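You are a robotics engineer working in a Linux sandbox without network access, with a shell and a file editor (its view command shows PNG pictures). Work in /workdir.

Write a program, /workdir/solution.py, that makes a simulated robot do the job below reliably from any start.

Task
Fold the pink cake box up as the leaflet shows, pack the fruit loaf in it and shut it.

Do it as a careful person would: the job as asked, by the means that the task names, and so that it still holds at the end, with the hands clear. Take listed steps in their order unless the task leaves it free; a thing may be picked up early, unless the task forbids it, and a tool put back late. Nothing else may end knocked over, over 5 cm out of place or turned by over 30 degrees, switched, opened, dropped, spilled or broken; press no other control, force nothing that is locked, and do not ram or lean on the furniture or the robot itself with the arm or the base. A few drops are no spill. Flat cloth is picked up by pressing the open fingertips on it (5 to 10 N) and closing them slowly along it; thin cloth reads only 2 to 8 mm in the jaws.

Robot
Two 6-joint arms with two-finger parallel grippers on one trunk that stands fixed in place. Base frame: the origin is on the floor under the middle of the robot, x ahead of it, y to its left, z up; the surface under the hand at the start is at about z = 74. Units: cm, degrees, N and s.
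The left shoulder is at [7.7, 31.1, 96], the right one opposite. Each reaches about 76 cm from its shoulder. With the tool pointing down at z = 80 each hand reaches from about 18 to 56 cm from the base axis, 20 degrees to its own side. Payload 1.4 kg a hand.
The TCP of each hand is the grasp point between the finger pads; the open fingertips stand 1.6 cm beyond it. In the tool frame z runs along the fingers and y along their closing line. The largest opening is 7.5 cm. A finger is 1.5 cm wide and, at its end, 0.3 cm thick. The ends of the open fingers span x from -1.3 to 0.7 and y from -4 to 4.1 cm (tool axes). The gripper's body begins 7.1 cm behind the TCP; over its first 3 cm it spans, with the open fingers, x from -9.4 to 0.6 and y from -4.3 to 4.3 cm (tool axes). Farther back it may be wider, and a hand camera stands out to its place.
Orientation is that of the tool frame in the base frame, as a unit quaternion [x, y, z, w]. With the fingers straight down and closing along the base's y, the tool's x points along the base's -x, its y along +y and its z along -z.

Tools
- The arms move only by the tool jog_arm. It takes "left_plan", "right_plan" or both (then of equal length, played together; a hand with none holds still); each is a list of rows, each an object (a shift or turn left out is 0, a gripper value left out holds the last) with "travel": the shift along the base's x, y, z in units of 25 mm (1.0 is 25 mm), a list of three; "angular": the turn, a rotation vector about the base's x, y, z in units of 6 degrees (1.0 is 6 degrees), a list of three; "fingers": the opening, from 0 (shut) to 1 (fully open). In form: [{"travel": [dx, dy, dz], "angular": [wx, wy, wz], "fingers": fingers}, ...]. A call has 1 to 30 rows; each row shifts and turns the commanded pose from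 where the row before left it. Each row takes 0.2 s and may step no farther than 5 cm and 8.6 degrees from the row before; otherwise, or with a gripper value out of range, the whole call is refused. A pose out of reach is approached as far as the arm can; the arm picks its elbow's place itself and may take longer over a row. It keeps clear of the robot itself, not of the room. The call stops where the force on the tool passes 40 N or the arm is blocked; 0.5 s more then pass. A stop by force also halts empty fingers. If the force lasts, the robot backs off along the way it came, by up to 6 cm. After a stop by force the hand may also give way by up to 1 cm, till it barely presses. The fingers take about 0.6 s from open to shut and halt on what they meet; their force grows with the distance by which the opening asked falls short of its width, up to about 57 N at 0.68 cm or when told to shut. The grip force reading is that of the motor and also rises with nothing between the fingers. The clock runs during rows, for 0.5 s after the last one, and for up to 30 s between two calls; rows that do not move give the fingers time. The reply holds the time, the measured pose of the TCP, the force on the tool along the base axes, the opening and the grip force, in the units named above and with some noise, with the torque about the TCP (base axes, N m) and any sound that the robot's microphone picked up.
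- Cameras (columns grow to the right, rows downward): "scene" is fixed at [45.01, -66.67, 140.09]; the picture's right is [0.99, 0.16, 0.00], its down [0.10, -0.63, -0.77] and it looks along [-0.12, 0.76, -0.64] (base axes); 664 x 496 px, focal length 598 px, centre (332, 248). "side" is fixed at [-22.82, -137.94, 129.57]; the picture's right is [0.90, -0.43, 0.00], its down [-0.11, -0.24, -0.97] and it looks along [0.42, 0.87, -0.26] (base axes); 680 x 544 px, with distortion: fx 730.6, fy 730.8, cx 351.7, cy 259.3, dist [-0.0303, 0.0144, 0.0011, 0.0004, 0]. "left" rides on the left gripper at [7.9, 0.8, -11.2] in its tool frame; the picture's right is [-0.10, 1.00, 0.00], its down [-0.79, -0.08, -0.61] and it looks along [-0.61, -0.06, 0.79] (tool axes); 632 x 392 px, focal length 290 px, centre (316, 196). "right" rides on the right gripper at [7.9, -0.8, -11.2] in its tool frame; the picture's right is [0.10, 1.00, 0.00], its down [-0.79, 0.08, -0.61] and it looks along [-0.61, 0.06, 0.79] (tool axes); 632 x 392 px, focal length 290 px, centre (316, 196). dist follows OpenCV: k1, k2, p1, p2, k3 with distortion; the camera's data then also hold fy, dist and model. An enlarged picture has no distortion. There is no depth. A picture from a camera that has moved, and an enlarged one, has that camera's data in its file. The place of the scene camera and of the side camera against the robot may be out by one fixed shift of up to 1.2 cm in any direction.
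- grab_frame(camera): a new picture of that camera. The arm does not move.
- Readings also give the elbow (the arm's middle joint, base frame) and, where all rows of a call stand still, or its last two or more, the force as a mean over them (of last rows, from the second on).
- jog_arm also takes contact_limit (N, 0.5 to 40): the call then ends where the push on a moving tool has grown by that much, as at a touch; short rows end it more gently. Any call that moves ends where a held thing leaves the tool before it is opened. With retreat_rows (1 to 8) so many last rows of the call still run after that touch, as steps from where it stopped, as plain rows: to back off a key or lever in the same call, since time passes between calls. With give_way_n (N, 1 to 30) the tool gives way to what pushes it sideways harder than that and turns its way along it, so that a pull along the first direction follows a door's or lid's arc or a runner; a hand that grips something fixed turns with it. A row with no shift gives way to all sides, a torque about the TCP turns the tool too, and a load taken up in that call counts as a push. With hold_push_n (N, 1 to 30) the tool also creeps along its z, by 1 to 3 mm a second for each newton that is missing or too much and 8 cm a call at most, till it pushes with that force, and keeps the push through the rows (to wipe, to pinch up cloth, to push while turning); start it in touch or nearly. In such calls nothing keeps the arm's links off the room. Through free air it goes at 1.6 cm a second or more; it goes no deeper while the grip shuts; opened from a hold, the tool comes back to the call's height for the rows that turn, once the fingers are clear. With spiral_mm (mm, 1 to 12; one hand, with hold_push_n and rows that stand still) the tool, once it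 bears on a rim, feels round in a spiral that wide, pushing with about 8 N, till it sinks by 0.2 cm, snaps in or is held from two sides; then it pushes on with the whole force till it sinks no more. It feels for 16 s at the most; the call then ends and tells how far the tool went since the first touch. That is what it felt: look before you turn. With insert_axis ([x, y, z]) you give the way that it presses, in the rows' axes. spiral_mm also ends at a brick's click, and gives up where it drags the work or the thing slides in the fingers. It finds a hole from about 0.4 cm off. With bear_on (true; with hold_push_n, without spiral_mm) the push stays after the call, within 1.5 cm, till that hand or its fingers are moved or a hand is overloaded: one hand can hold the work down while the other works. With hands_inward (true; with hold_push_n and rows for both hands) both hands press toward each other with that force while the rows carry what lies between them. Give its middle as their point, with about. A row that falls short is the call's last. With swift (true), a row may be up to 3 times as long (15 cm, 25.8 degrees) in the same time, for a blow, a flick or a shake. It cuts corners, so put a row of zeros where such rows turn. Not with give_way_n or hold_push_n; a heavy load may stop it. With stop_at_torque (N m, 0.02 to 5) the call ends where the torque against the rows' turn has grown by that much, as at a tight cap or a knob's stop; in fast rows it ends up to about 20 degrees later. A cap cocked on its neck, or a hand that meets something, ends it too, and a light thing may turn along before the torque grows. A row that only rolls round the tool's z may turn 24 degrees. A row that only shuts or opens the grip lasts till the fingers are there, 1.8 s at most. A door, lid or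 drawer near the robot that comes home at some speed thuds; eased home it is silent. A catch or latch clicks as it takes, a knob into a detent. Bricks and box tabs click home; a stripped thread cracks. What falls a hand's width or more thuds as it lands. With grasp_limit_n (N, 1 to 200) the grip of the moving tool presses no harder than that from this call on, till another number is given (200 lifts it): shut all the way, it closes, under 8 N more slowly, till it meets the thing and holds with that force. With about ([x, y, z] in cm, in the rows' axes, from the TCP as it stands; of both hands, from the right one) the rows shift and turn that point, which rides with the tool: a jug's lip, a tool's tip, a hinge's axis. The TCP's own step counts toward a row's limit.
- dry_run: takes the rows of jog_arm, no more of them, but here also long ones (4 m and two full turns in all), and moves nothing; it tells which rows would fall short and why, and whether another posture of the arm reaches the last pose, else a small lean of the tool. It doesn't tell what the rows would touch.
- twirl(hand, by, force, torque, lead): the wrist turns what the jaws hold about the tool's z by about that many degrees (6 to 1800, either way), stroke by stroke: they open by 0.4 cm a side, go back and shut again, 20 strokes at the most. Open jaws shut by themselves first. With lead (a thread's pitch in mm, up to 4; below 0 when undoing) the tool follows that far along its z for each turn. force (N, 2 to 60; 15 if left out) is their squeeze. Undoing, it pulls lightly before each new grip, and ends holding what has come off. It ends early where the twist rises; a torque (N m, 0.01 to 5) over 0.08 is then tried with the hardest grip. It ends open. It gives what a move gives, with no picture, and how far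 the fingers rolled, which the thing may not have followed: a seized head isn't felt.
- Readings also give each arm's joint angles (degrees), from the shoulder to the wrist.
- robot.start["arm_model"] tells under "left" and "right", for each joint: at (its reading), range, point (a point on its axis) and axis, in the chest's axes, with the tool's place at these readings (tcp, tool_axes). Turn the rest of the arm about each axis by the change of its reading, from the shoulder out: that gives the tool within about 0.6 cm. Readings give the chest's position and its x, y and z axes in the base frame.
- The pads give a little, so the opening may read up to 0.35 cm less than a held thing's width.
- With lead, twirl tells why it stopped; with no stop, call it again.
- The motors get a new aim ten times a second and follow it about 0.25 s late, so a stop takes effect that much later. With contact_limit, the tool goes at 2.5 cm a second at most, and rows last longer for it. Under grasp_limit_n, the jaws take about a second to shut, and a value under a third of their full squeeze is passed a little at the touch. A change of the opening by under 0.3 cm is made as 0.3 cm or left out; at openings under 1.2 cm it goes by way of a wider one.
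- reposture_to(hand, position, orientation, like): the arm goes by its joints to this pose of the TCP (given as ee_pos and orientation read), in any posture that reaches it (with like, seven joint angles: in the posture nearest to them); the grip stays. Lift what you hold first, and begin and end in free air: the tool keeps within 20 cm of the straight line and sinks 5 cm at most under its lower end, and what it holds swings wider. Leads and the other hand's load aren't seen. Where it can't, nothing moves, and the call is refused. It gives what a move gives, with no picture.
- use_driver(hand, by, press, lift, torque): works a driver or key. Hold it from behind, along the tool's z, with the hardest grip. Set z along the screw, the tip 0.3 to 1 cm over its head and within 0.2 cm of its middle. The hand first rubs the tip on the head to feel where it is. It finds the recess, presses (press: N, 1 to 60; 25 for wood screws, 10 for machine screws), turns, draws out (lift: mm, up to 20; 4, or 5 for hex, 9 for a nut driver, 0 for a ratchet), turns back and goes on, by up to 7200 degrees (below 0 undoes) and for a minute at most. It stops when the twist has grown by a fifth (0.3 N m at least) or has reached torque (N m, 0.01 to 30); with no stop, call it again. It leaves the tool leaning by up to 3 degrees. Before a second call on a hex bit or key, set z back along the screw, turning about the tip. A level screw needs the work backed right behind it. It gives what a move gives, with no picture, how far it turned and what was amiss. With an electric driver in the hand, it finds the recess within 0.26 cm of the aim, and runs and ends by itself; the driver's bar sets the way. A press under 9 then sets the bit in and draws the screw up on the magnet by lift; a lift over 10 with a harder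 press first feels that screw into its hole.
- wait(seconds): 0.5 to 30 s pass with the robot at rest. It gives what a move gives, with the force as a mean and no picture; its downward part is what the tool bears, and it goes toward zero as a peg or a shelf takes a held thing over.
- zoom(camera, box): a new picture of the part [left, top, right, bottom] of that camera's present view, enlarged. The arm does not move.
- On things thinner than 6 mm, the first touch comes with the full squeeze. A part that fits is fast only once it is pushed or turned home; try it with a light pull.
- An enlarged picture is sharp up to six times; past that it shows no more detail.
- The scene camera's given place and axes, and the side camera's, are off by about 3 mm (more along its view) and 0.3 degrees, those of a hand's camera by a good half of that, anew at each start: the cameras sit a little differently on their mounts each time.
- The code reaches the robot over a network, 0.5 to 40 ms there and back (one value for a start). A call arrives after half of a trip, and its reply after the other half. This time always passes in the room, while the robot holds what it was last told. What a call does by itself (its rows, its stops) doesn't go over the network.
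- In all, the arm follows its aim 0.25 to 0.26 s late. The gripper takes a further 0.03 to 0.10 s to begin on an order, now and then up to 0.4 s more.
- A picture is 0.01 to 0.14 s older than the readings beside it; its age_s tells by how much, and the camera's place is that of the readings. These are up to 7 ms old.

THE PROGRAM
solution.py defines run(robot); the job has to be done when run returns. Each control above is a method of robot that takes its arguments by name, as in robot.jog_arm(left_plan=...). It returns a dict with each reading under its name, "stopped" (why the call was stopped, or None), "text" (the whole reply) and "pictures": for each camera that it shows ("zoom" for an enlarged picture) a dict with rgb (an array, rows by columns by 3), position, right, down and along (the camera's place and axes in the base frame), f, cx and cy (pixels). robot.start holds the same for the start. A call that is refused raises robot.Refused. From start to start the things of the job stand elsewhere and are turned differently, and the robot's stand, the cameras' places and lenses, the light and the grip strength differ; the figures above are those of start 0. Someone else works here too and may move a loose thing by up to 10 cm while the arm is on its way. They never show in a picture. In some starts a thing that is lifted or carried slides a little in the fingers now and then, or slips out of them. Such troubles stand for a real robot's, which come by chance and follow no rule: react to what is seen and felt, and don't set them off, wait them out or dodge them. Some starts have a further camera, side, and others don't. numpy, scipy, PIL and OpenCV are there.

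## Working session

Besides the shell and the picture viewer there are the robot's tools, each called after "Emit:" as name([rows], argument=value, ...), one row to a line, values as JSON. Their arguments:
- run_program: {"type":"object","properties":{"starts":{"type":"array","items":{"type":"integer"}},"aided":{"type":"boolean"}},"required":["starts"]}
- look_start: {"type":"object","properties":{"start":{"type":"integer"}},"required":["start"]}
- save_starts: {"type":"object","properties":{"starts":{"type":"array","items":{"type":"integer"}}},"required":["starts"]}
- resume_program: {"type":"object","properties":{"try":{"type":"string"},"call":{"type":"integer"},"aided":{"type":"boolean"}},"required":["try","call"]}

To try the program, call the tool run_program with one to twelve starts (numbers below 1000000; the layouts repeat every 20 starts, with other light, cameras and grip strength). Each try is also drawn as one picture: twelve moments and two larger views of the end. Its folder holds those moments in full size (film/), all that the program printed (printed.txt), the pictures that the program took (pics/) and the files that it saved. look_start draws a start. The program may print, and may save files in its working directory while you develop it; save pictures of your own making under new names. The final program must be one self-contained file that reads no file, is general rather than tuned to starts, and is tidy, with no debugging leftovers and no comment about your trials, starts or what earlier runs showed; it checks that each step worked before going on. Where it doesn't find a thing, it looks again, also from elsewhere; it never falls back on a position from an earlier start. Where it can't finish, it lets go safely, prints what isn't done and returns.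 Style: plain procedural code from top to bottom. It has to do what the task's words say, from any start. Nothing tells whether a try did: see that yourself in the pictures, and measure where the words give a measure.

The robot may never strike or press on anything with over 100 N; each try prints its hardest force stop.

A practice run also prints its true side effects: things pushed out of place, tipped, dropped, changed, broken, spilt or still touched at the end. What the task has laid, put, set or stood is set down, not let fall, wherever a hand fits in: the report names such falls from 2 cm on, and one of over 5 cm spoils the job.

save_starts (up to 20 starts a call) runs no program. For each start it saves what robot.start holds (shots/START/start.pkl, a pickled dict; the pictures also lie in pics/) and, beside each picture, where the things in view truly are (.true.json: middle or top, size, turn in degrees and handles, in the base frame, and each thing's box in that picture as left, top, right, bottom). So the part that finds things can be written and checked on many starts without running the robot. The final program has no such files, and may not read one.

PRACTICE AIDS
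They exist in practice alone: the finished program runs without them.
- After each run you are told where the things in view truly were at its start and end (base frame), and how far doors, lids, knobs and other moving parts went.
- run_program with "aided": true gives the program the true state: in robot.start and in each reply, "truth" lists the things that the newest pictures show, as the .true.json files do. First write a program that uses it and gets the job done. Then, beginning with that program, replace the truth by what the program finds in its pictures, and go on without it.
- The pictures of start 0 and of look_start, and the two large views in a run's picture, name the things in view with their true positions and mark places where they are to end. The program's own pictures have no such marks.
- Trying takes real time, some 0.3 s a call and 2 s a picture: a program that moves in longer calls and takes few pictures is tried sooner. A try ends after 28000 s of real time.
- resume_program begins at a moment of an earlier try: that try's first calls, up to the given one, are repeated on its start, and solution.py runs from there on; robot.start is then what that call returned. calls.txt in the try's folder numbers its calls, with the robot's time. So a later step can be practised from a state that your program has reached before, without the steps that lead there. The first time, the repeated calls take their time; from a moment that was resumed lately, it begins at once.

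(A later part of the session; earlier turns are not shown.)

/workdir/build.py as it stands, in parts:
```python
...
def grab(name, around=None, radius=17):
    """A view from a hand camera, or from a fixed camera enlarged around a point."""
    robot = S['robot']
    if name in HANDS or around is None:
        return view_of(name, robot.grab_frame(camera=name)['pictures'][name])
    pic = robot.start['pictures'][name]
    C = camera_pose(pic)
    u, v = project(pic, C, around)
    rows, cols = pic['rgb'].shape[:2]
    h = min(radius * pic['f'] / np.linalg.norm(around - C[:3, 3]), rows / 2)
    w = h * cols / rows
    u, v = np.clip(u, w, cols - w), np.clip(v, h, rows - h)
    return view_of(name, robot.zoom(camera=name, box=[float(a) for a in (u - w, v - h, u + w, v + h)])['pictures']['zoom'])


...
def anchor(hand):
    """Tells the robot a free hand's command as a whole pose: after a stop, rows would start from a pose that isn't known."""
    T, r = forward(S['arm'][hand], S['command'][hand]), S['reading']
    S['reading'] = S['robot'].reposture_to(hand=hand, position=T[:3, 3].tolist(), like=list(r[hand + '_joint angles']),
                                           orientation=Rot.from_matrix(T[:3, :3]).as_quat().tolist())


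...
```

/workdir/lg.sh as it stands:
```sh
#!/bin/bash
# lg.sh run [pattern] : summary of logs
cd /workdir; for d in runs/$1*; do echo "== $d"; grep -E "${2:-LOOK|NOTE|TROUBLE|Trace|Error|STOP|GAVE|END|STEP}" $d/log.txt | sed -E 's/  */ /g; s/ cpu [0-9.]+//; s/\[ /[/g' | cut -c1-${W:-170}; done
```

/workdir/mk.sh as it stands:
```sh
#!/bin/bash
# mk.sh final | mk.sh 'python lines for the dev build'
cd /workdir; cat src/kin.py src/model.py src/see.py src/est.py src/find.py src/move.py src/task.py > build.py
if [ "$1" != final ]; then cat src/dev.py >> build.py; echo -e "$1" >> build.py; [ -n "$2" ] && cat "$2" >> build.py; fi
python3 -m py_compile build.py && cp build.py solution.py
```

Emit:
resume_program(try="103_start118", call=397, aided=true)

```text
start 118: the program ran to its end; ended at 685 s after 2 calls; force stops 0; side effects: fruit loaf is still touched; picture: runs/104_start118/film.png
truly, at the start (base frame, cm): pink cake box middle [41.0, 21.3, 74.1], turned 1.0 degrees; fruit loaf middle [41.2, -5.2, 75.5], turned 126.0 degrees; pink cake box inside top [41.0, 21.5, 74.3], turned 1.0 degrees; pink cake box left back ear middle [30.5, 28.8, 74.1], turned to 0.0 degrees (shut 90.0, open 0.0); pink cake box left lid wing middle [31.7, 36.5, 74.1], turned to 0.0 degrees (shut 90.0, open 0.0); pink cake box left side middle [30.7, 21.1, 74.1], turned to -0.0 degrees (shut 90.0, open 0.0); pink cake box back wall middle [40.8, 29.1, 74.1], turned to -0.0 degrees (shut 90.0, open 0.0); pink cake box lid middle [40.7, 36.4, 74.1], turned to -0.0 degrees (shut 90.0, open 0.0); pink cake box lid flap middle [40.5, 43.2, 74.1], turned to -0.0 degrees (shut 90.0, open 0.0); pink cake box left front ear middle [30.8, 13.3, 74.1], turned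 to -0.0 degrees (shut 90.0, open 0.0); pink cake box right lid wing middle [49.7, 36.8, 74.1], turned to 0.0 degrees (shut 90.0, open 0.0); pink cake box front wall middle [41.1, 13.5, 74.1], turned to -0.0 degrees (shut 90.0, open 0.0); pink cake box right back ear middle [51.1, 29.3, 74.1], turned to 0.0 degrees (shut 90.0, open 0.0); pink cake box wall top middle [41.2, 10.5, 74.1], turned to -0.0 degrees (shut 90.0, open 0.0); pink cake box right side middle [51.3, 21.5, 74.1], turned to -0.0 degrees (shut 90.0, open 0.0); pink cake box inner wall middle [41.3, 7.5, 74.1], turned to 0.0 degrees (shut 90.0, open 0.0)
truly, at the end (base frame, cm): pink cake box middle [33.1, -2.6, 74.2], turned -4.0 degrees; fruit loaf middle [48.2, -31.8, 75.3], turned -177.0 degrees; pink cake box inside top [33.1, -2.4, 74.3], turned -4.0 degrees; pink cake box lid flap middle [34.0, 13.2, 85.5], turned to 66.1 degrees (shut 90.0, open 0.0); pink cake box left lid wing middle [26.7, 9.7, 82.0], turned to 92.1 degrees (shut 90.0, open 0.0); pink cake box lid middle [33.8, 10.3, 80.4], turned to 0.5 degrees (shut 90.0, open 0.0); pink cake box right lid wing middle [40.9, 8.9, 82.0], turned to 92.5 degrees (shut 90.0, open 0.0); pink cake box front wall middle [32.7, -7.8, 76.8], turned to 89.5 degrees (shut 90.0, open 0.0); pink cake box wall top middle [32.8, -7.4, 79.5], turned to 88.8 degrees (shut 90.0, open 0.0); pink cake box right side middle [40.7, -3.1, 76.8], turned to 89.3 degrees (shut 90.0, open 0.0); pink cake box inner wall middle [32.8, -7.1, 76.8], turned to 90.4 degrees (shut 90.0, open 0.0); pink cake box back wall middle [33.5, 4.6, 75.8], turned to 39.0 degrees (shut 90.0, open 0.0); pink cake box left back ear middle [28.6, 2.4, 76.8], turned to 92.8 degrees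 (shut 90.0, open 0.0); pink cake box right back ear middle [38.1, 2.2, 76.8], turned to 85.3 degrees (shut 90.0, open 0.0); pink cake box left front ear middle [28.0, -7.1, 76.8], turned to 89.6 degrees (shut 90.0, open 0.0); pink cake box left side middle [25.4, -2.1, 76.8], turned to 90.0 degrees (shut 90.0, open 0.0)
truly, parts that move: pink cake box left back ear turns from 90 (shut) to 0 (open) degrees: 0 at the start, -27.9 to 156.4 on the way, 92.8 at the end; pink cake box left lid wing turns from 90 (shut) to 0 (open) degrees: 0 at the start, 0 to 155.4 on the way, 92.1 at the end; pink cake box left side turns from 90 (shut) to 0 (open) degrees: -0 at the start, -0 to 146.8 on the way, 90 at the end; pink cake box back wall turns from 90 (shut) to 0 (open) degrees: -0 at the start, -0.6 to 90.5 on the way, 39 at the end; pink cake box lid turns from 90 (shut) to 0 (open) degrees: -0 at the start, -3.7 to 5.6 on the way, 0.5 at the end; pink cake box lid flap turns from 90 (shut) to 0 (open) degrees: -0 at the start, -18.7 to 112.5 on the way, 66.1 at the end; pink cake box left front ear turns from 90 (shut) to 0 (open) degrees: -0 at the start, -27.9 to 146.6 on the way, 89.6 at the end; pink cake box right lid wing turns from 90 (shut) to 0 (open) degrees: 0 at the start, 0 to 157 on the way, 92.5 at the end
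['clock: 684.9', 'right_ee_pos: [47.45, -25.41, 77.99]', 'right_force: [0.5, 0.4, 9.5]', 'right_width: 7.49']
[('pink cake box', [33.1, -2.6, 74.2], -4.0, 0), ('fruit loaf', [48.2, -31.8, 75.3], -177.0, 0)]
[('pink cake box', [33.1, -2.6, 74.2], -4.0, 0), ('fruit loaf', [48.2, -31.8, 75.3], -177.0, 0)]
```

Emit:
resume_program(try="103_start113", call=450, aided=true)

```text
start 113: the program ran to its end; ended at 808 s after 2 calls; force stops 1, the hardest at 40 N; side effects: fruit loaf is still touched; cake box front is still touched; picture: runs/105_start113/film.png
truly, at the start (base frame, cm): pink cake box middle [40.8, 23.2, 74.1], turned 28.0 degrees; fruit loaf middle [42.0, -4.2, 75.5], turned -97.0 degrees; pink cake box inside top [40.7, 23.4, 74.3], turned 28.0 degrees; pink cake box lid middle [33.6, 36.5, 74.1], turned to -0.0 degrees (shut 90.0, open 0.0); pink cake box left lid wing middle [25.6, 32.5, 74.1], turned to 0.0 degrees (shut 90.0, open 0.0); pink cake box back wall middle [37.1, 30.1, 74.1], turned to -0.0 degrees (shut 90.0, open 0.0); pink cake box left back ear middle [28.1, 25.2, 74.1], turned to 0.0 degrees (shut 90.0, open 0.0); pink cake box lid flap middle [30.4, 42.5, 74.1], turned to -0.0 degrees (shut 90.0, open 0.0); pink cake box right lid wing middle [41.4, 41.0, 74.1], turned to 0.0 degrees (shut 90.0, open 0.0); pink cake box left side middle [31.8, 18.3, 74.1], turned to -0.0 degrees (shut 90.0, open 0.0); pink cake box right back ear middle [46.2, 35.0, 74.1], turned to 0.0 degrees (shut 90.0, open 0.0); pink cake box right side middle [49.9, 28.2, 74.1], turned to -0.0 degrees (shut 90.0, open 0.0); pink cake box front wall middle [44.6, 16.4, 74.1], turned to -0.0 degrees (shut 90.0, open 0.0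); pink cake box left front ear middle [35.5, 11.5, 74.1], turned to -0.0 degrees (shut 90.0, open 0.0); pink cake box wall top middle [46.0, 13.7, 74.1], turned to -0.0 degrees (shut 90.0, open 0.0); pink cake box right front ear middle [53.6, 21.3, 74.1], turned to -0.0 degrees (shut 90.0, open 0.0)
truly, at the end (base frame, cm): pink cake box middle [31.8, 6.0, 74.2], turned 2.0 degrees; fruit loaf middle [33.6, -3.0, 75.5], turned 178.0 degrees; pink cake box inside top [31.8, 6.1, 74.3], turned 2.0 degrees; pink cake box front wall middle [32.1, 0.8, 76.8], turned to 89.5 degrees (shut 90.0, open 0.0); pink cake box inner wall middle [32.0, 1.5, 76.9], turned to 98.3 degrees (shut 90.0, open 0.0); pink cake box wall top middle [32.0, 1.1, 79.5], turned to 80.8 degrees (shut 90.0, open 0.0); pink cake box lid flap middle [31.2, 21.4, 85.9], turned to 65.9 degrees (shut 90.0, open 0.0); pink cake box left front ear middle [27.3, 0.9, 76.8], turned to 89.6 degrees (shut 90.0, open 0.0); pink cake box right front ear middle [36.8, 1.3, 76.8], turned to 89.6 degrees (shut 90.0, open 0.0); pink cake box lid middle [31.3, 18.6, 80.8], turned to 0.4 degrees (shut 90.0, open 0.0); pink cake box left side middle [24.2, 5.6, 76.8], turned to 89.6 degrees (shut 90.0, open 0.0); pink cake box left lid wing middle [24.2, 17.2, 82.2], turned to 93.1 degrees (shut 90.0, open 0.0); pink cake box right side middle [39.5, 6.3, 76.8], turned to 89.9 degrees (shut 90.0, open 0.0); pink cake box right lid wing middle [38.5, 17.9, 82.3], turned to 91.9 degrees (shut 90.0, open 0.0); pink cake box left back ear middle [26.9, 10.4, 76.8], turned to 92.5 degrees (shut 90.0, open 0.0); pink cake box right back ear middle [36.3, 11.2, 76.8], turned to 86.4 degrees (shut 90.0, open 0.0)
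truly, parts that move: pink cake box lid turns from 90 (shut) to 0 (open) degrees: -0 at the start, -0.4 to 6.3 on the way, 0.4 at the end; pink cake box left lid wing turns from 90 (shut) to 0 (open) degrees: 0 at the start, 0 to 156.8 on the way, 93.1 at the end; pink cake box back wall turns from 90 (shut) to 0 (open) degrees: -0 at the start, -6.8 to 90.5 on the way, 40.8 at the end; pink cake box left back ear turns from 90 (shut) to 0 (open) degrees: 0 at the start, -26.5 to 156.1 on the way, 92.5 at the end; pink cake box lid flap turns from 90 (shut) to 0 (open) degrees: -0 at the start, -17.4 to 112.4 on the way, 65.9 at the end; pink cake box right lid wing turns from 90 (shut) to 0 (open) degrees: 0 at the start, 0 to 156 on the way, 91.9 at the end; pink cake box left side turns from 90 (shut) to 0 (open) degrees: -0 at the start, -0 to 145.8 on the way, 89.6 at the end; pink cake box right back ear turns from 90 (shut) to 0 (open) degrees: 0 at the start, -22.1 to 148.8 on the way, 86.4 at the end
['clock: 808.3', 'right_ee_pos: [31.7, -2.65, 77.46]', 'right_force: [-0.2, -0.8, 5.3]', 'right_width: 4.5', 'stops so far: 1, the hardest at 40 N']
[('pink cake box', [31.8, 6.0, 74.2], 2.0, 0), ('fruit loaf', [33.6, -3.0, 75.5], 178.0, 0)]
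[('pink cake box', [31.8, 6.0, 74.2], 2.0, 0), ('fruit loaf', [33.6, -3.0, 75.5], 178.0, 0)]
```

```bash
cd /workdir
./mk.sh "DEV.update(keep=False,stop=14)" && echo ok
```

```text
ok
```

Emit:
run_program(starts=[111,113,118], aided=true)

```text
start 111: the program ran to its end; ended at 621 s after 350 calls; force stops 0; side effects: none; picture: runs/106_start111/film.png
truly, at the start (base frame, cm): pink cake box middle [35.8, 15.4, 74.1], turned -114.0 degrees; fruit loaf middle [37.1, -12.5, 75.5], turned -129.0 degrees; pink cake box inside top [36.0, 15.3, 74.3], turned -114.0 degrees; pink cake box left front ear middle [33.0, 27.9, 74.1], turned to -0.0 degrees (shut 90.0, open 0.0); pink cake box left side middle [40.1, 24.8, 74.1], turned to -0.0 degrees (shut 90.0, open 0.0); pink cake box front wall middle [28.7, 18.6, 74.1], turned to -0.0 degrees (shut 90.0, open 0.0); pink cake box left back ear middle [47.1, 21.6, 74.1], turned to 0.0 degrees (shut 90.0, open 0.0); pink cake box wall top middle [26.0, 19.8, 74.1], turned to -0.0 degrees (shut 90.0, open 0.0); pink cake box inner wall middle [23.3, 21.0, 74.1], turned to -0.0 degrees (shut 90.0, open 0.0); pink cake box back wall middle [43.0, 12.1, 74.1], turned to -0.0 degrees (shut 90.0, open 0.0); pink cake box left lid wing middle [53.5, 17.2, 74.1], turned to 0.0 degrees (shut 90.0, open 0.0); pink cake box right front ear middle [24.5, 9.2, 74.1], turned to -0.0 degrees (shut 90.0, open 0.0); pink cake box right side middle [31.6, 6.0, 74.1], turned to -0.0 degrees (shut 90.0, open 0.0); pink cake box lid middle [49.6, 9.1, 74.1], turned to -0.0 degrees (shut 90.0, open 0.0); pink cake box right back ear middle [38.6, 2.8, 74.1], turned to 0.0 degrees (shut 90.0, open 0.0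); cake box leaflet middle [64.9, 40.3, 87.3], turned -85.0 degrees
truly, at the end (base frame, cm): pink cake box middle [32.5, -1.8, 74.2], turned -2.0 degrees; fruit loaf middle [50.8, -25.4, 75.5], turned -178.0 degrees; pink cake box inside top [32.5, -1.6, 74.3], turned -2.0 degrees; pink cake box wall top middle [32.3, -6.6, 79.4], turned to 91.4 degrees (shut 90.0, open 0.0); pink cake box left front ear middle [27.6, -6.4, 76.8], turned to 89.6 degrees (shut 90.0, open 0.0); pink cake box inner wall middle [32.3, -6.2, 76.8], turned to 87.8 degrees (shut 90.0, open 0.0); pink cake box front wall middle [32.3, -7.0, 76.8], turned to 89.5 degrees (shut 90.0, open 0.0); pink cake box left side middle [24.9, -1.5, 76.8], turned to 90.0 degrees (shut 90.0, open 0.0); pink cake box right front ear middle [37.0, -6.8, 76.8], turned to 89.6 degrees (shut 90.0, open 0.0); pink cake box left back ear middle [28.0, 3.2, 76.8], turned to 91.4 degrees (shut 90.0, open 0.0); pink cake box lid flap middle [33.2, 13.7, 85.9], turned to 66.5 degrees (shut 90.0, open 0.0); pink cake box right side middle [40.2, -2.1, 76.8], turned to 89.7 degrees (shut 90.0, open 0.0); pink cake box left lid wing middle [25.9, 10.2, 82.2], turned to 91.9 degrees (shut 90.0, open 0.0); pink cake box right back ear middle [37.4, 2.8, 76.8], turned to 91.4 degrees (shut 90.0, open 0.0); pink cake box back wall middle [32.8, 5.4, 75.9], turned to 40.9 degrees (shut 90.0, open 0.0); pink cake box lid middle [33.0, 10.9, 80.7], turned to 0.5 degrees (shut 90.0, open 0.0)
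truly, parts that move: pink cake box left front ear turns from 90 (shut) to 0 (open) degrees: -0 at the start, -24.5 to 147.6 on the way, 89.6 at the end; pink cake box left side turns from 90 (shut) to 0 (open) degrees: -0 at the start, -0 to 145 on the way, 90 at the end; pink cake box front wall turns from 90 (shut) to 0 (open) degrees: -0 at the start, -1.7 to 90.5 on the way, 89.5 at the end; pink cake box left back ear turns from 90 (shut) to 0 (open) degrees: 0 at the start, -24.5 to 154.3 on the way, 91.4 at the end; pink cake box wall top turns from 90 (shut) to 0 (open) degrees: -0 at the start, -0 to 97.5 on the way, 91.4 at the end; pink cake box inner wall turns from 90 (shut) to 0 (open) degrees: -0 at the start, -0 to 105.8 on the way, 87.8 at the end; pink cake box back wall turns from 90 (shut) to 0 (open) degrees: -0 at the start, -0.4 to 90.5 on the way, 40.9 at the end; pink cake box left lid wing turns from 90 (shut) to 0 (open) degrees: 0 at the start, 0 to 154.7 on the way, 91.9 at the end

start 113: the program ran to its end; ended at 671 s after 378 calls; force stops 0; side effects: none; picture: runs/106_start113/film.png
truly, at the start (base frame, cm): pink cake box middle [40.8, 23.2, 74.1], turned 28.0 degrees; fruit loaf middle [42.0, -4.2, 75.5], turned -97.0 degrees; pink cake box inside top [40.7, 23.4, 74.3], turned 28.0 degrees; pink cake box lid middle [33.6, 36.5, 74.1], turned to -0.0 degrees (shut 90.0, open 0.0); pink cake box left lid wing middle [25.6, 32.5, 74.1], turned to 0.0 degrees (shut 90.0, open 0.0); pink cake box back wall middle [37.1, 30.1, 74.1], turned to -0.0 degrees (shut 90.0, open 0.0); pink cake box left back ear middle [28.1, 25.2, 74.1], turned to 0.0 degrees (shut 90.0, open 0.0); pink cake box lid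 flap middle [30.4, 42.5, 74.1], turned to -0.0 degrees (shut 90.0, open 0.0); pink cake box right lid wing middle [41.4, 41.0, 74.1], turned to 0.0 degrees (shut 90.0, open 0.0); pink cake box left side middle [31.8, 18.3, 74.1], turned to -0.0 degrees (shut 90.0, open 0.0); pink cake box right back ear middle [46.2, 35.0, 74.1], turned to 0.0 degrees (shut 90.0, open 0.0); pink cake box right side middle [49.9, 28.2, 74.1], turned to -0.0 degrees (shut 90.0, open 0.0); pink cake box front wall middle [44.6, 16.4, 74.1], turned to -0.0 degrees (shut 90.0, open 0.0); pink cake box left front ear middle [35.5, 11.5, 74.1], turned to -0.0 degrees (shut 90.0, open 0.0); pink cake box wall top middle [46.0, 13.7, 74.1], turned to -0.0 degrees (shut 90.0, open 0.0); pink cake box right front ear middle [53.6, 21.3, 74.1], turned to -0.0 degrees (shut 90.0, open 0.0)
truly, at the end (base frame, cm): pink cake box middle [33.4, -2.4, 74.2], turned -3.0 degrees; fruit loaf middle [49.5, -26.6, 75.5], turned 180.0 degrees; pink cake box inside top [33.5, -2.2, 74.3], turned -3.0 degrees; pink cake box wall top middle [33.2, -7.2, 79.5], turned to 89.2 degrees (shut 90.0, open 0.0); pink cake box left front ear middle [28.4, -7.0, 76.8], turned to 89.6 degrees (shut 90.0, open 0.0); pink cake box inner wall middle [33.2, -6.9, 76.8], turned to 90.1 degrees (shut 90.0, open 0.0); pink cake box front wall middle [33.2, -7.6, 76.8], turned to 89.5 degrees (shut 90.0, open 0.0); pink cake box left side middle [25.8, -2.0, 76.8], turned to 89.3 degrees (shut 90.0, open 0.0); pink cake box right front ear middle [37.9, -7.5, 76.8], turned to 89.6 degrees (shut 90.0, open 0.0); pink cake box left back ear middle [29.0, 2.5, 76.8], turned to 93.2 degrees (shut 90.0, open 0.0); pink cake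 box lid flap middle [34.3, 12.9, 86.0], turned to 65.9 degrees (shut 90.0, open 0.0); pink cake box right side middle [41.1, -2.8, 76.8], turned to 89.3 degrees (shut 90.0, open 0.0); pink cake box left lid wing middle [27.0, 9.5, 82.3], turned to 92.8 degrees (shut 90.0, open 0.0); pink cake box right back ear middle [38.5, 2.2, 76.8], turned to 88.8 degrees (shut 90.0, open 0.0); pink cake box back wall middle [33.8, 4.7, 75.9], turned to 41.7 degrees (shut 90.0, open 0.0); pink cake box lid middle [34.1, 10.1, 80.8], turned to 0.6 degrees (shut 90.0, open 0.0)
truly, parts that move: pink cake box lid turns from 90 (shut) to 0 (open) degrees: -0 at the start, -0.9 to 6 on the way, 0.6 at the end; pink cake box left lid wing turns from 90 (shut) to 0 (open) degrees: 0 at the start, 0 to 156.4 on the way, 92.8 at the end; pink cake box back wall turns from 90 (shut) to 0 (open) degrees: -0 at the start, -1.1 to 90.3 on the way, 41.7 at the end; pink cake box left back ear turns from 90 (shut) to 0 (open) degrees: 0 at the start, -25.4 to 157.5 on the way, 93.2 at the end; pink cake box lid flap turns from 90 (shut) to 0 (open) degrees: -0 at the start, -18.4 to 112.6 on the way, 65.9 at the end; pink cake box right lid wing turns from 90 (shut) to 0 (open) degrees: 0 at the start, 0 to 157 on the way, 92.5 at the end; pink cake box left side turns from 90 (shut) to 0 (open) degrees: -0 at the start, -0 to 145.4 on the way, 89.3 at the end; pink cake box right back ear turns from 90 (shut) to 0 (open) degrees: 0 at the start, -25 to 150.7 on the way, 88.8 at the end

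start 118: the program ran to its end; ended at 706 s after 406 calls; force stops 0; side effects: none; picture: runs/106_start118/film.png
truly, at the start (base frame, cm): pink cake box middle [41.0, 21.3, 74.1], turned 1.0 degrees; fruit loaf middle [41.2, -5.2, 75.5], turned 126.0 degrees; pink cake box inside top [41.0, 21.5, 74.3], turned 1.0 degrees; pink cake box left back ear middle [30.5, 28.8, 74.1], turned to 0.0 degrees (shut 90.0, open 0.0); pink cake box left lid wing middle [31.7, 36.5, 74.1], turned to 0.0 degrees (shut 90.0, open 0.0); pink cake box left side middle [30.7, 21.1, 74.1], turned to -0.0 degrees (shut 90.0, open 0.0); pink cake box back wall middle [40.8, 29.1, 74.1], turned to -0.0 degrees (shut 90.0, open 0.0); pink cake box lid middle [40.7, 36.4, 74.1], turned to -0.0 degrees (shut 90.0, open 0.0); pink cake box lid flap middle [40.5, 43.2, 74.1], turned to -0.0 degrees (shut 90.0, open 0.0); pink cake box left front ear middle [30.8, 13.3, 74.1], turned to -0.0 degrees (shut 90.0, open 0.0); pink cake box right lid wing middle [49.7, 36.8, 74.1], turned to 0.0 degrees (shut 90.0, open 0.0); pink cake box front wall middle [41.1, 13.5, 74.1], turned to -0.0 degrees (shut 90.0, open 0.0); pink cake box right back ear middle [51.1, 29.3, 74.1], turned to 0.0 degrees (shut 90.0, open 0.0); pink cake box wall top middle [41.2, 10.5, 74.1], turned to -0.0 degrees (shut 90.0, open 0.0); pink cake box right side middle [51.3, 21.5, 74.1], turned to -0.0 degrees (shut 90.0, open 0.0); pink cake box inner wall middle [41.3, 7.5, 74.1], turned to 0.0 degrees (shut 90.0, open 0.0)
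truly, at the end (base frame, cm): pink cake box middle [33.1, -3.0, 74.1], turned -2.0 degrees; fruit loaf middle [48.0, -25.8, 75.5], turned 177.0 degrees; pink cake box inside top [33.1, -2.8, 74.3], turned -2.0 degrees; pink cake box wall top middle [32.9, -7.8, 79.5], turned to 82.2 degrees (shut 90.0, open 0.0); pink cake box left front ear middle [28.2, -7.6, 76.8], turned to 89.6 degrees (shut 90.0, open 0.0); pink cake box inner wall middle [32.9, -7.4, 76.9], turned to 96.9 degrees (shut 90.0, open 0.0); pink cake box front wall middle [32.9, -8.2, 76.8], turned to 89.5 degrees (shut 90.0, open 0.0); pink cake box left side middle [25.4, -2.7, 76.8], turned to 90.0 degrees (shut 90.0, open 0.0); pink cake box right front ear middle [37.7, -8.0, 76.9], turned to 89.6 degrees (shut 90.0, open 0.0); pink cake box left back ear middle [28.5, 1.7, 76.8], turned to 96.0 degrees (shut 90.0, open 0.0); pink cake box lid flap middle [33.7, 12.6, 85.7], turned to 66.8 degrees (shut 90.0, open 0.0); pink cake box right side middle [40.8, -3.3, 76.8], turned to 88.9 degrees (shut 90.0, open 0.0); pink cake box right back ear middle [38.0, 1.5, 76.9], turned to 91.9 degrees (shut 90.0, open 0.0); pink cake box left lid wing middle [26.4, 9.1, 82.1], turned to 92.1 degrees (shut 90.0, open 0.0); pink cake box back wall middle [33.4, 4.2, 75.9], turned to 40.0 degrees (shut 90.0, open 0.0); pink cake box lid middle [33.6, 9.8, 80.6], turned to 0.5 degrees (shut 90.0, open 0.0)
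truly, parts that move: pink cake box left back ear turns from 90 (shut) to 0 (open) degrees: 0 at the start, -29.2 to 161.6 on the way, 96 at the end; pink cake box left lid wing turns from 90 (shut) to 0 (open) degrees: 0 at the start, 0 to 155.3 on the way, 92.1 at the end; pink cake box left side turns from 90 (shut) to 0 (open) degrees: -0 at the start, -0 to 147.2 on the way, 90 at the end; pink cake box back wall turns from 90 (shut) to 0 (open) degrees: -0 at the start, -0.5 to 90.6 on the way, 40 at the end; pink cake box lid turns from 90 (shut) to 0 (open) degrees: -0 at the start, -1.1 to 6.5 on the way, 0.5 at the end; pink cake box lid flap turns from 90 (shut) to 0 (open) degrees: -0 at the start, -18.2 to 113.9 on the way, 66.8 at the end; pink cake box left front ear turns from 90 (shut) to 0 (open) degrees: -0 at the start, -29.3 to 148.5 on the way, 89.6 at the end; pink cake box right lid wing turns from 90 (shut) to 0 (open) degrees: 0 at the start, 0 to 157 on the way, 92.5 at the end
```

```bash
cd /workdir && ./lg.sh 106 'TROUBLE|Trace|Error' | cut -c1-250; f(){ sed 's/jog_arm/j/;s/grab_frame/G/;s/reposture_to/REP/;s/ s / /' runs/103_start$1/calls.txt | sed -n "$2p" | tr '\n' ';'; echo; echo; }; f 111 165,290; f 113 175,330; sed -n '/^STEP 7/,/^STEP 8/p' runs/106_start111/log.txt | cut -c1-190
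```

```text
== runs/106_start111
== runs/106_start113
== runs/106_start118
165 299.2 j;166 301.1 j;167 302.1 j;168 304.8 j;169 306.0 j;170 306.0 G;171 306.0 G;172 308.3 j;173 309.2 j;174 311.2 j;175 314.7 j;176 316.1 j;177 317.4 j;178 318.9 j;179 320.3 j;180 322.4 j;181 325.0 j;182 326.7 j;183 328.4 j;184 330.0 j;185 331.3 j;186 333.1 j;187 334.5 j;188 336.4 j;189 337.2 j;190 338.1 j;191 339.1 j;192 340.0 j;193 341.1 j;194 342.2 j;195 343.1 j;196 344.0 j;197 344.7 j;198 345.8 j;199 347.8 j;200 349.1 j;201 349.1 G;202 350.4 j;203 352.3 j;204 354.8 j;205 355.8 j;206 356.9 j;207 359.1 j;208 361.1 j;209 362.0 j;210 362.9 j;211 364.1 j;212 365.2 j;213 366.3 j;214 367.1 j;215 368.2 j;216 368.9 j;217 370.1 j;218 372.0 j;219 373.3 j;220 373.3 G;221 374.6 j;222 376.5 j;223 379.1 j;224 380.0 j;225 381.1 j;226 383.3 j;227 384.8 j;228 385.7 j;229 386.7 j;230 387.9 j;231 388.7 j;232 389.9 j;233 390.6 j;234 391.9 j;235 393.4 j;236 394.6 j;237 395.7 j;238 397.0 j;239 397.8 REP;240 398.9 j;241 400.0 j;242 401.4 j;243 402.7 j;244 403.4 REP;245 404.4 j;246 406.1 j;247 406.1 G;248 406.2 G;249 406.2 G;250 406.2 G;251 430.8 j;252 432.7 j;253 432.8 G;254 434.6 j;255 435.5 j;256 436.4 j;257 437.4 j;258 438.9 j;259 440.4 j;260 440.5 G;261 441.5 j;262 445.1 j;263 446.3 j;264 450.4 j;265 451.4 j;266 452.3 j;267 453.2 j;268 461.7 wait;269 464.9 j;270 465.8 j;271 466.7 j;272 467.7 j;273 467.7 G;274 467.7 G;275 470.1 j;276 471.1 j;277 471.1 G;278 472.1 j;279 474.1 j;280 475.2 j;281 479.4 j;282 480.3 j;283 481.2 j;284 482.2 j;285 490.7 wait;286 493.9 j;287 494.8 j;288 495.7 j;289 495.7 G;290 495.8 G;

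175 320.2 G;176 322.0 j;177 323.5 j;178 328.3 j;179 329.0 j;180 330.4 j;181 331.9 j;182 331.9 G;183 332.9 j;184 336.5 j;185 337.4 j;186 337.4 G;187 339.3 j;188 340.8 j;189 344.1 j;190 348.7 wait;191 351.6 j;192 352.4 j;193 353.8 j;194 355.7 j;195 356.6 j;196 359.6 j;197 360.7 j;198 360.7 G;199 360.8 G;200 362.8 j;201 363.8 j;202 365.7 j;203 369.2 j;204 370.6 j;205 371.9 j;206 373.4 j;207 375.3 j;208 377.4 j;209 380.0 j;210 382.2 j;211 383.9 j;212 386.0 j;213 387.3 j;214 388.6 j;215 390.0 j;216 391.5 j;217 393.0 j;218 393.7 j;219 395.2 j;220 396.0 j;221 396.9 j;222 397.9 j;223 399.1 j;224 399.8 j;225 401.3 j;226 402.5 j;227 403.6 j;228 404.9 j;229 405.6 REP;230 406.8 j;231 407.9 j;232 409.2 j;233 410.5 j;234 411.3 REP;235 412.2 j;236 414.1 j;237 414.1 G;238 414.2 G;239 414.2 G;240 414.3 G;241 439.8 j;242 443.2 j;243 444.1 j;244 444.1 G;245 446.1 j;246 447.7 j;247 449.2 j;248 450.1 j;249 451.1 j;250 452.0 j;251 452.7 j;252 454.0 j;253 455.6 j;254 455.6 G;255 456.6 j;256 461.8 j;257 462.9 j;258 462.9 G;259 462.9 G;260 465.0 j;261 465.9 j;262 467.9 j;263 471.4 j;264 472.8 j;265 474.1 j;266 475.6 j;267 477.0 j;268 479.1 j;269 481.6 j;270 483.4 j;271 485.1 j;272 486.6 j;273 488.0 j;274 489.3 j;275 490.6 j;276 491.4 j;277 492.9 j;278 494.0 j;279 495.1 j;280 496.5 j;281 497.2 REP;282 498.3 j;283 499.5 j;284 500.8 j;285 502.1 j;286 503.0 REP;287 503.9 j;288 505.9 j;289 505.9 G;290 505.9 G;291 506.0 G;292 506.0 G;293 531.4 j;294 533.3 j;295 533.3 G;296 535.1 j;297 536.0 j;298 537.0 j;299 538.5 j;300 540.0 j;301 540.9 j;302 541.9 j;303 541.9 G;304 542.9 j;305 546.4 j;306 547.6 j;307 551.7 j;308 552.6 j;309 553.6 j;310 554.5 j;311 563.0 wait;312 566.1 j;313 566.1 G;314 566.2 G;315 568.6 j;316 569.5 j;317 570.4 j;318 571.4 j;319 571.4 G;320 572.4 j;321 574.3 j;322 575.5 j;323 579.6 j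;324 580.6 j;325 581.5 j;326 582.4 j;327 590.9 wait;328 594.1 j;329 595.0 j;330 595.9 j;

STEP 7 fold and lock the front wall #154 t279
 t carry_by_side:1016 #157 t284 
LOOK 39 carry_by_side:1017 #158 agree 158/161 err [ 0.5 -0.2 -0.1]  cpu 0.1
 m carry_by_side:1018 #159 t286 | r tip [8. -2.3 3.6] off [0. -0.3 -0.2] F [1. 2. 2.] w 3.01
 g pinch_card:915 #160 t288 sideR 91 | r tip [7.9 -2.3 3.6] off [-0. -0.3 -0.2] F [1. -1. 4.] w 0.21
 m slide_held:1004 #161 t293 | box [37.4 -4.7 -1. ] | r tip [7. 6.5 4. ] off [0.2 0. 0.2] F [5. -6. 0.] w 0.21
 s slide_held:1005 #164 t295 | box [37.1 -4.6 0. ] | r tip [7. 6.4 3.7] off [0.2 -0. -0.1] F [0. -2. 2.] w 0.21
 g carry_by_side:1021 #166 t298 sideR 87 | r tip [7.9 -2.2 3.6] off [-0.1 -0.2 -0.2] F [4. 3. 1.] w 3.01
 m carry_by_side:1022 #167 t299 | r tip [7.8 -2.2 8.8] off [-0.1 -0.2 -0.2] F [-0. -1. -3.] w 3.01
LOOK 40 carry_by_side:1023 #168 agree 171/176 err [ 0.7 -0.2  0. ]  cpu 0.1
 t crease_front:1176 #171 t305 
LOOK 41 crease_front:1177 #172 agree 223/224 err [ 0.6 -0.2 -0. ]  cpu 0.1
 m crease_front:1178 #173 t306 | r tip [-4.4 -4.8 2.5] off [-0.2 0.1 -0.3] F [2. 0. 2.] w 3.01
 g pinch_card:915 #174 t308 fearL 90 | r tip [-4.4 -4.7 2.5] off [-0.2 0.1 -0.3] F [1. -1. 5.] w 0.21
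 m crease_front:1181 #175 t311 fearL 87 fearR 88 front 54 | box [37. -6.8 1. ] tilt 54 | r tip [-4.1 -7.5 1.3] off [0.1 -0.2 -0.6] F [-3. 2. 10.] w 0.21
 w crease_front:1182 #176 t316 tilt 55
 m crease_front:1183 #177 t319 front 28 | box [37.2 -4.3 2. ] | r tip [-4.3 -4.7 2.6] off [-0.1 0.1 -0.2] F [-4. -3. 0.] w 0.21
 g crease_front:1184 #179 t321 | r tip [-4.3 -4.7 2.6] off [-0.1 0.1 -0.2] F [2. 1. -0.] w 2.02
 m crease_front:1185 #180 t323 | r tip [-4.3 -4.8 10.1] off [-0.1 0. 0.1] F [0. -1. -3.] w 2.02
 t roll_front:1203 #183 t328 
LOOK 42 roll_front:1204 #185 agree 203/214 224/228 err [ 0.4 -0.5 -0.5]  cpu 0.7
 m roll_front:1206 #186 t330 | l tip [-3.4 3.2 1.3] off [-0.4 0.3 -0.2] F [0. 1. 3.] w 0.00 | r tip [-2.6 -17.1 2.2] off [-0. -0.1 -0.3] F [-3. -1. 1.] w 0.00
 m press:921 #187 t331 | l tip [-3.3 3.2 0.7] off [-0.3 0.3 -0.2] F [1. 0. 2.] w 0.00
 m press:922 #188 t333 | l tip [-3.8 3.6 -0.2] off [-0.8 0.7 -0.4] F [1. 2. 25.] w 0.00
 m roll_front:1208 #189 t336 fearL 89 front 85 inner 4 top 5 | r tip [-2.5 -5.5 7.4] off [0.1 -0.5 -0.1] F [-0. -2. -2.] w 0.00
 m roll:1197 #190 t338 fearR 91 front 90 inner 12 top 26 | r tip [-2.5 -4.4 7. ] off [0.1 0.5 -0.3] F [0. -6. 3.] w 2.85
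 m roll:1197 #191 t339 fearL 92 top 52 | r tip [-2.4 -3.7 5.8] off [0.2 0.8 -0.4] F [-5. -3. 4.] w 4.13
 m roll:1197 #192 t341 fearL 89 front 87 sideL 89 sideR 89 top 89 | r tip [-2.3 -4. 3.9] off [0.3 0.2 -1.1] F [-3. 0. 4.] w 4.86
 m roll:1197 #193 t342 inner 32 top 97 | r tip [-2.4 -4.3 2.7] off [0.2 -0.4 -1.4] F [-3. -1. 6.] w 4.59
 m let_go:927 #194 t345 inner 34 | l tip [-3. 2.7 1.2] off [0. -0.2 -0. ] F [-0. 0. -3.] w 0.00
 m roll_front:1212 #195 t347 | l tip [-3.1 15.7 10. ] off [-0.1 -0.3 0. ] F [-4. 4. -1.] w 0.00
 m roll:1197 #196 t349 inner 40 | box [37.2 -5.1 3. ] | r tip [-2.3 -4.3 2.2] off [0.3 -0.4 -1.6] F [-4. -1. 4.] w 3.79
 m roll:1197 #197 t351 front 89 inner 53 | box [37.3 -4.9 2. ] | r tip [-2.4 -4.3 2.1] off [0.2 -0.4 -1.4] F [-5. -2. 2.] w 2.86
 m roll:1197 #198 t352 inner 58 | box [37.3 -4.4 2. ] | r tip [-2.4 -3.9 2.2] off [0.2 0.1 -0.6] F [-4. -3. 2.] w 2.50
 m roll:1197 #199 t354 | r tip [-2.5 -3.8 1.7] off [0.1 0. -0. ] F [-2. -2. 5.] w 2.85
 m roll:1197 #200 t355 | r tip [-2.6 -3.6 1. ] off [0. 0.1 0.3] F [1. -1. 6.] w 3.17
 m roll_front:1215 #201 t357 inner 62 | box [37.4 -4.7 2. ] | r tip [-2.3 -4.1 0.4] off [0.3 0.7 0.1] F [2. 4. 5.] w 3.14
 m lock_front:1226 #202 t358 inner 87 top 81 <88.9 80.6 87.0> | box [36.8 -4.7 3. ] | r tip [-2.9 -4.4 1.5] off [-0.3 0.4 -0.3] F [-0. 1. -4.] w 2.05
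  NOTE 203 stopped in row 2 (right hand): the held thing left the tool; the commanded pose is now the measured one
 g lock_front:1228 #204 t361 inner 99 top 73 <89.3 73.3 99.2> | r tip [-2.9 -4.4 1.6] off [-0.3 0.3 -0.2] F [-2. -1. -2.] w 1.62
 g lock_front:1228 #205 t362 inner 104 top 71 <89.5 70.9 104.1> | box [36.8 -4.3 3. ] | r tip [-2.9 -4.4 1.7] off [-0.3 0.4 -0.1] F [-2. 1. 0.] w 1.34
  NOTE 206 stopped in row 2 (right hand): the held thing left the tool; the commanded pose is now the measured one
 g lock_front:1228 #207 t364 top 75 <89.8 74.6 105.6> | box [37. -4.1 2. ] | r tip [-2.7 -4.3 1.8] off [-0.1 0.4 -0. ] F [-1. -1. -3.] w 0.93
 m lock_front:1229 #208 t365 inner 102 top 78 <89.7 77.8 102.5> | r tip [-2.6 -4.4 0.4] off [-0. 0.3 -0.6] F [0. 2. 7.] w 0.93
 g lock_front:1231 #209 t366 <89.9 77.6 102.8> | r tip [-2.6 -4.4 0.4] off [-0. 0.3 -0.6] F [-1. -1. 8.] w 0.86
 g lock_front:1231 #211 t368 inner 101 <89.6 78.3 100.7> | r tip [-2.7 -4.3 0.4] off [-0.1 0.4 -0.6] F [-2. -1. -1.] w 1.26
 g lock_front:1231 #213 t369 <89.6 78.3 100.7> | r tip [-2.7 -4.3 0.4] off [-0.1 0.4 -0.6] F [-2. -2. -0.] w 2.98
 m lock_front:1234 #214 t371 <89.6 78.3 100.7> | r tip [-2.7 -4.4 7.4] off [-0.1 0.3 -0.1] F [-1. -0. -2.] w 2.98
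 g lock_front:1235 #215 t373 <89.6 78.3 100.7> | r tip [-2.7 -4.4 7.4] off [-0.1 0.3 -0.1] F [-0. 0. -2.] w 0.00
LOOK 44 lock_front:1236 #216 agree 144/144 err [ 0.5 -0.1  0. ]  cpu 0.1
 m press:921 #217 t374 | r tip [-2.4 -4.6 6.4] off [0.2 0.2 0.1] F [-4. -3. 2.] w 0.00
  NOTE 218 heard: click, click
 m press:922 #218 t376 front 90 inner 85 top 94 | r tip [-2.2 -4.5 5.6] off [0.4 0.3 -0.1] F [0. -0. 24.] w 0.00
 m lock_front:1238 #219 t378 <89.5 94.0 85.3> | r tip [-2.6 -4.6 7.5] off [0. 0.2 -0. ] F [0. -0. -2.] w 3.01
STEP 8 turn the left back ear in #219 t378
```

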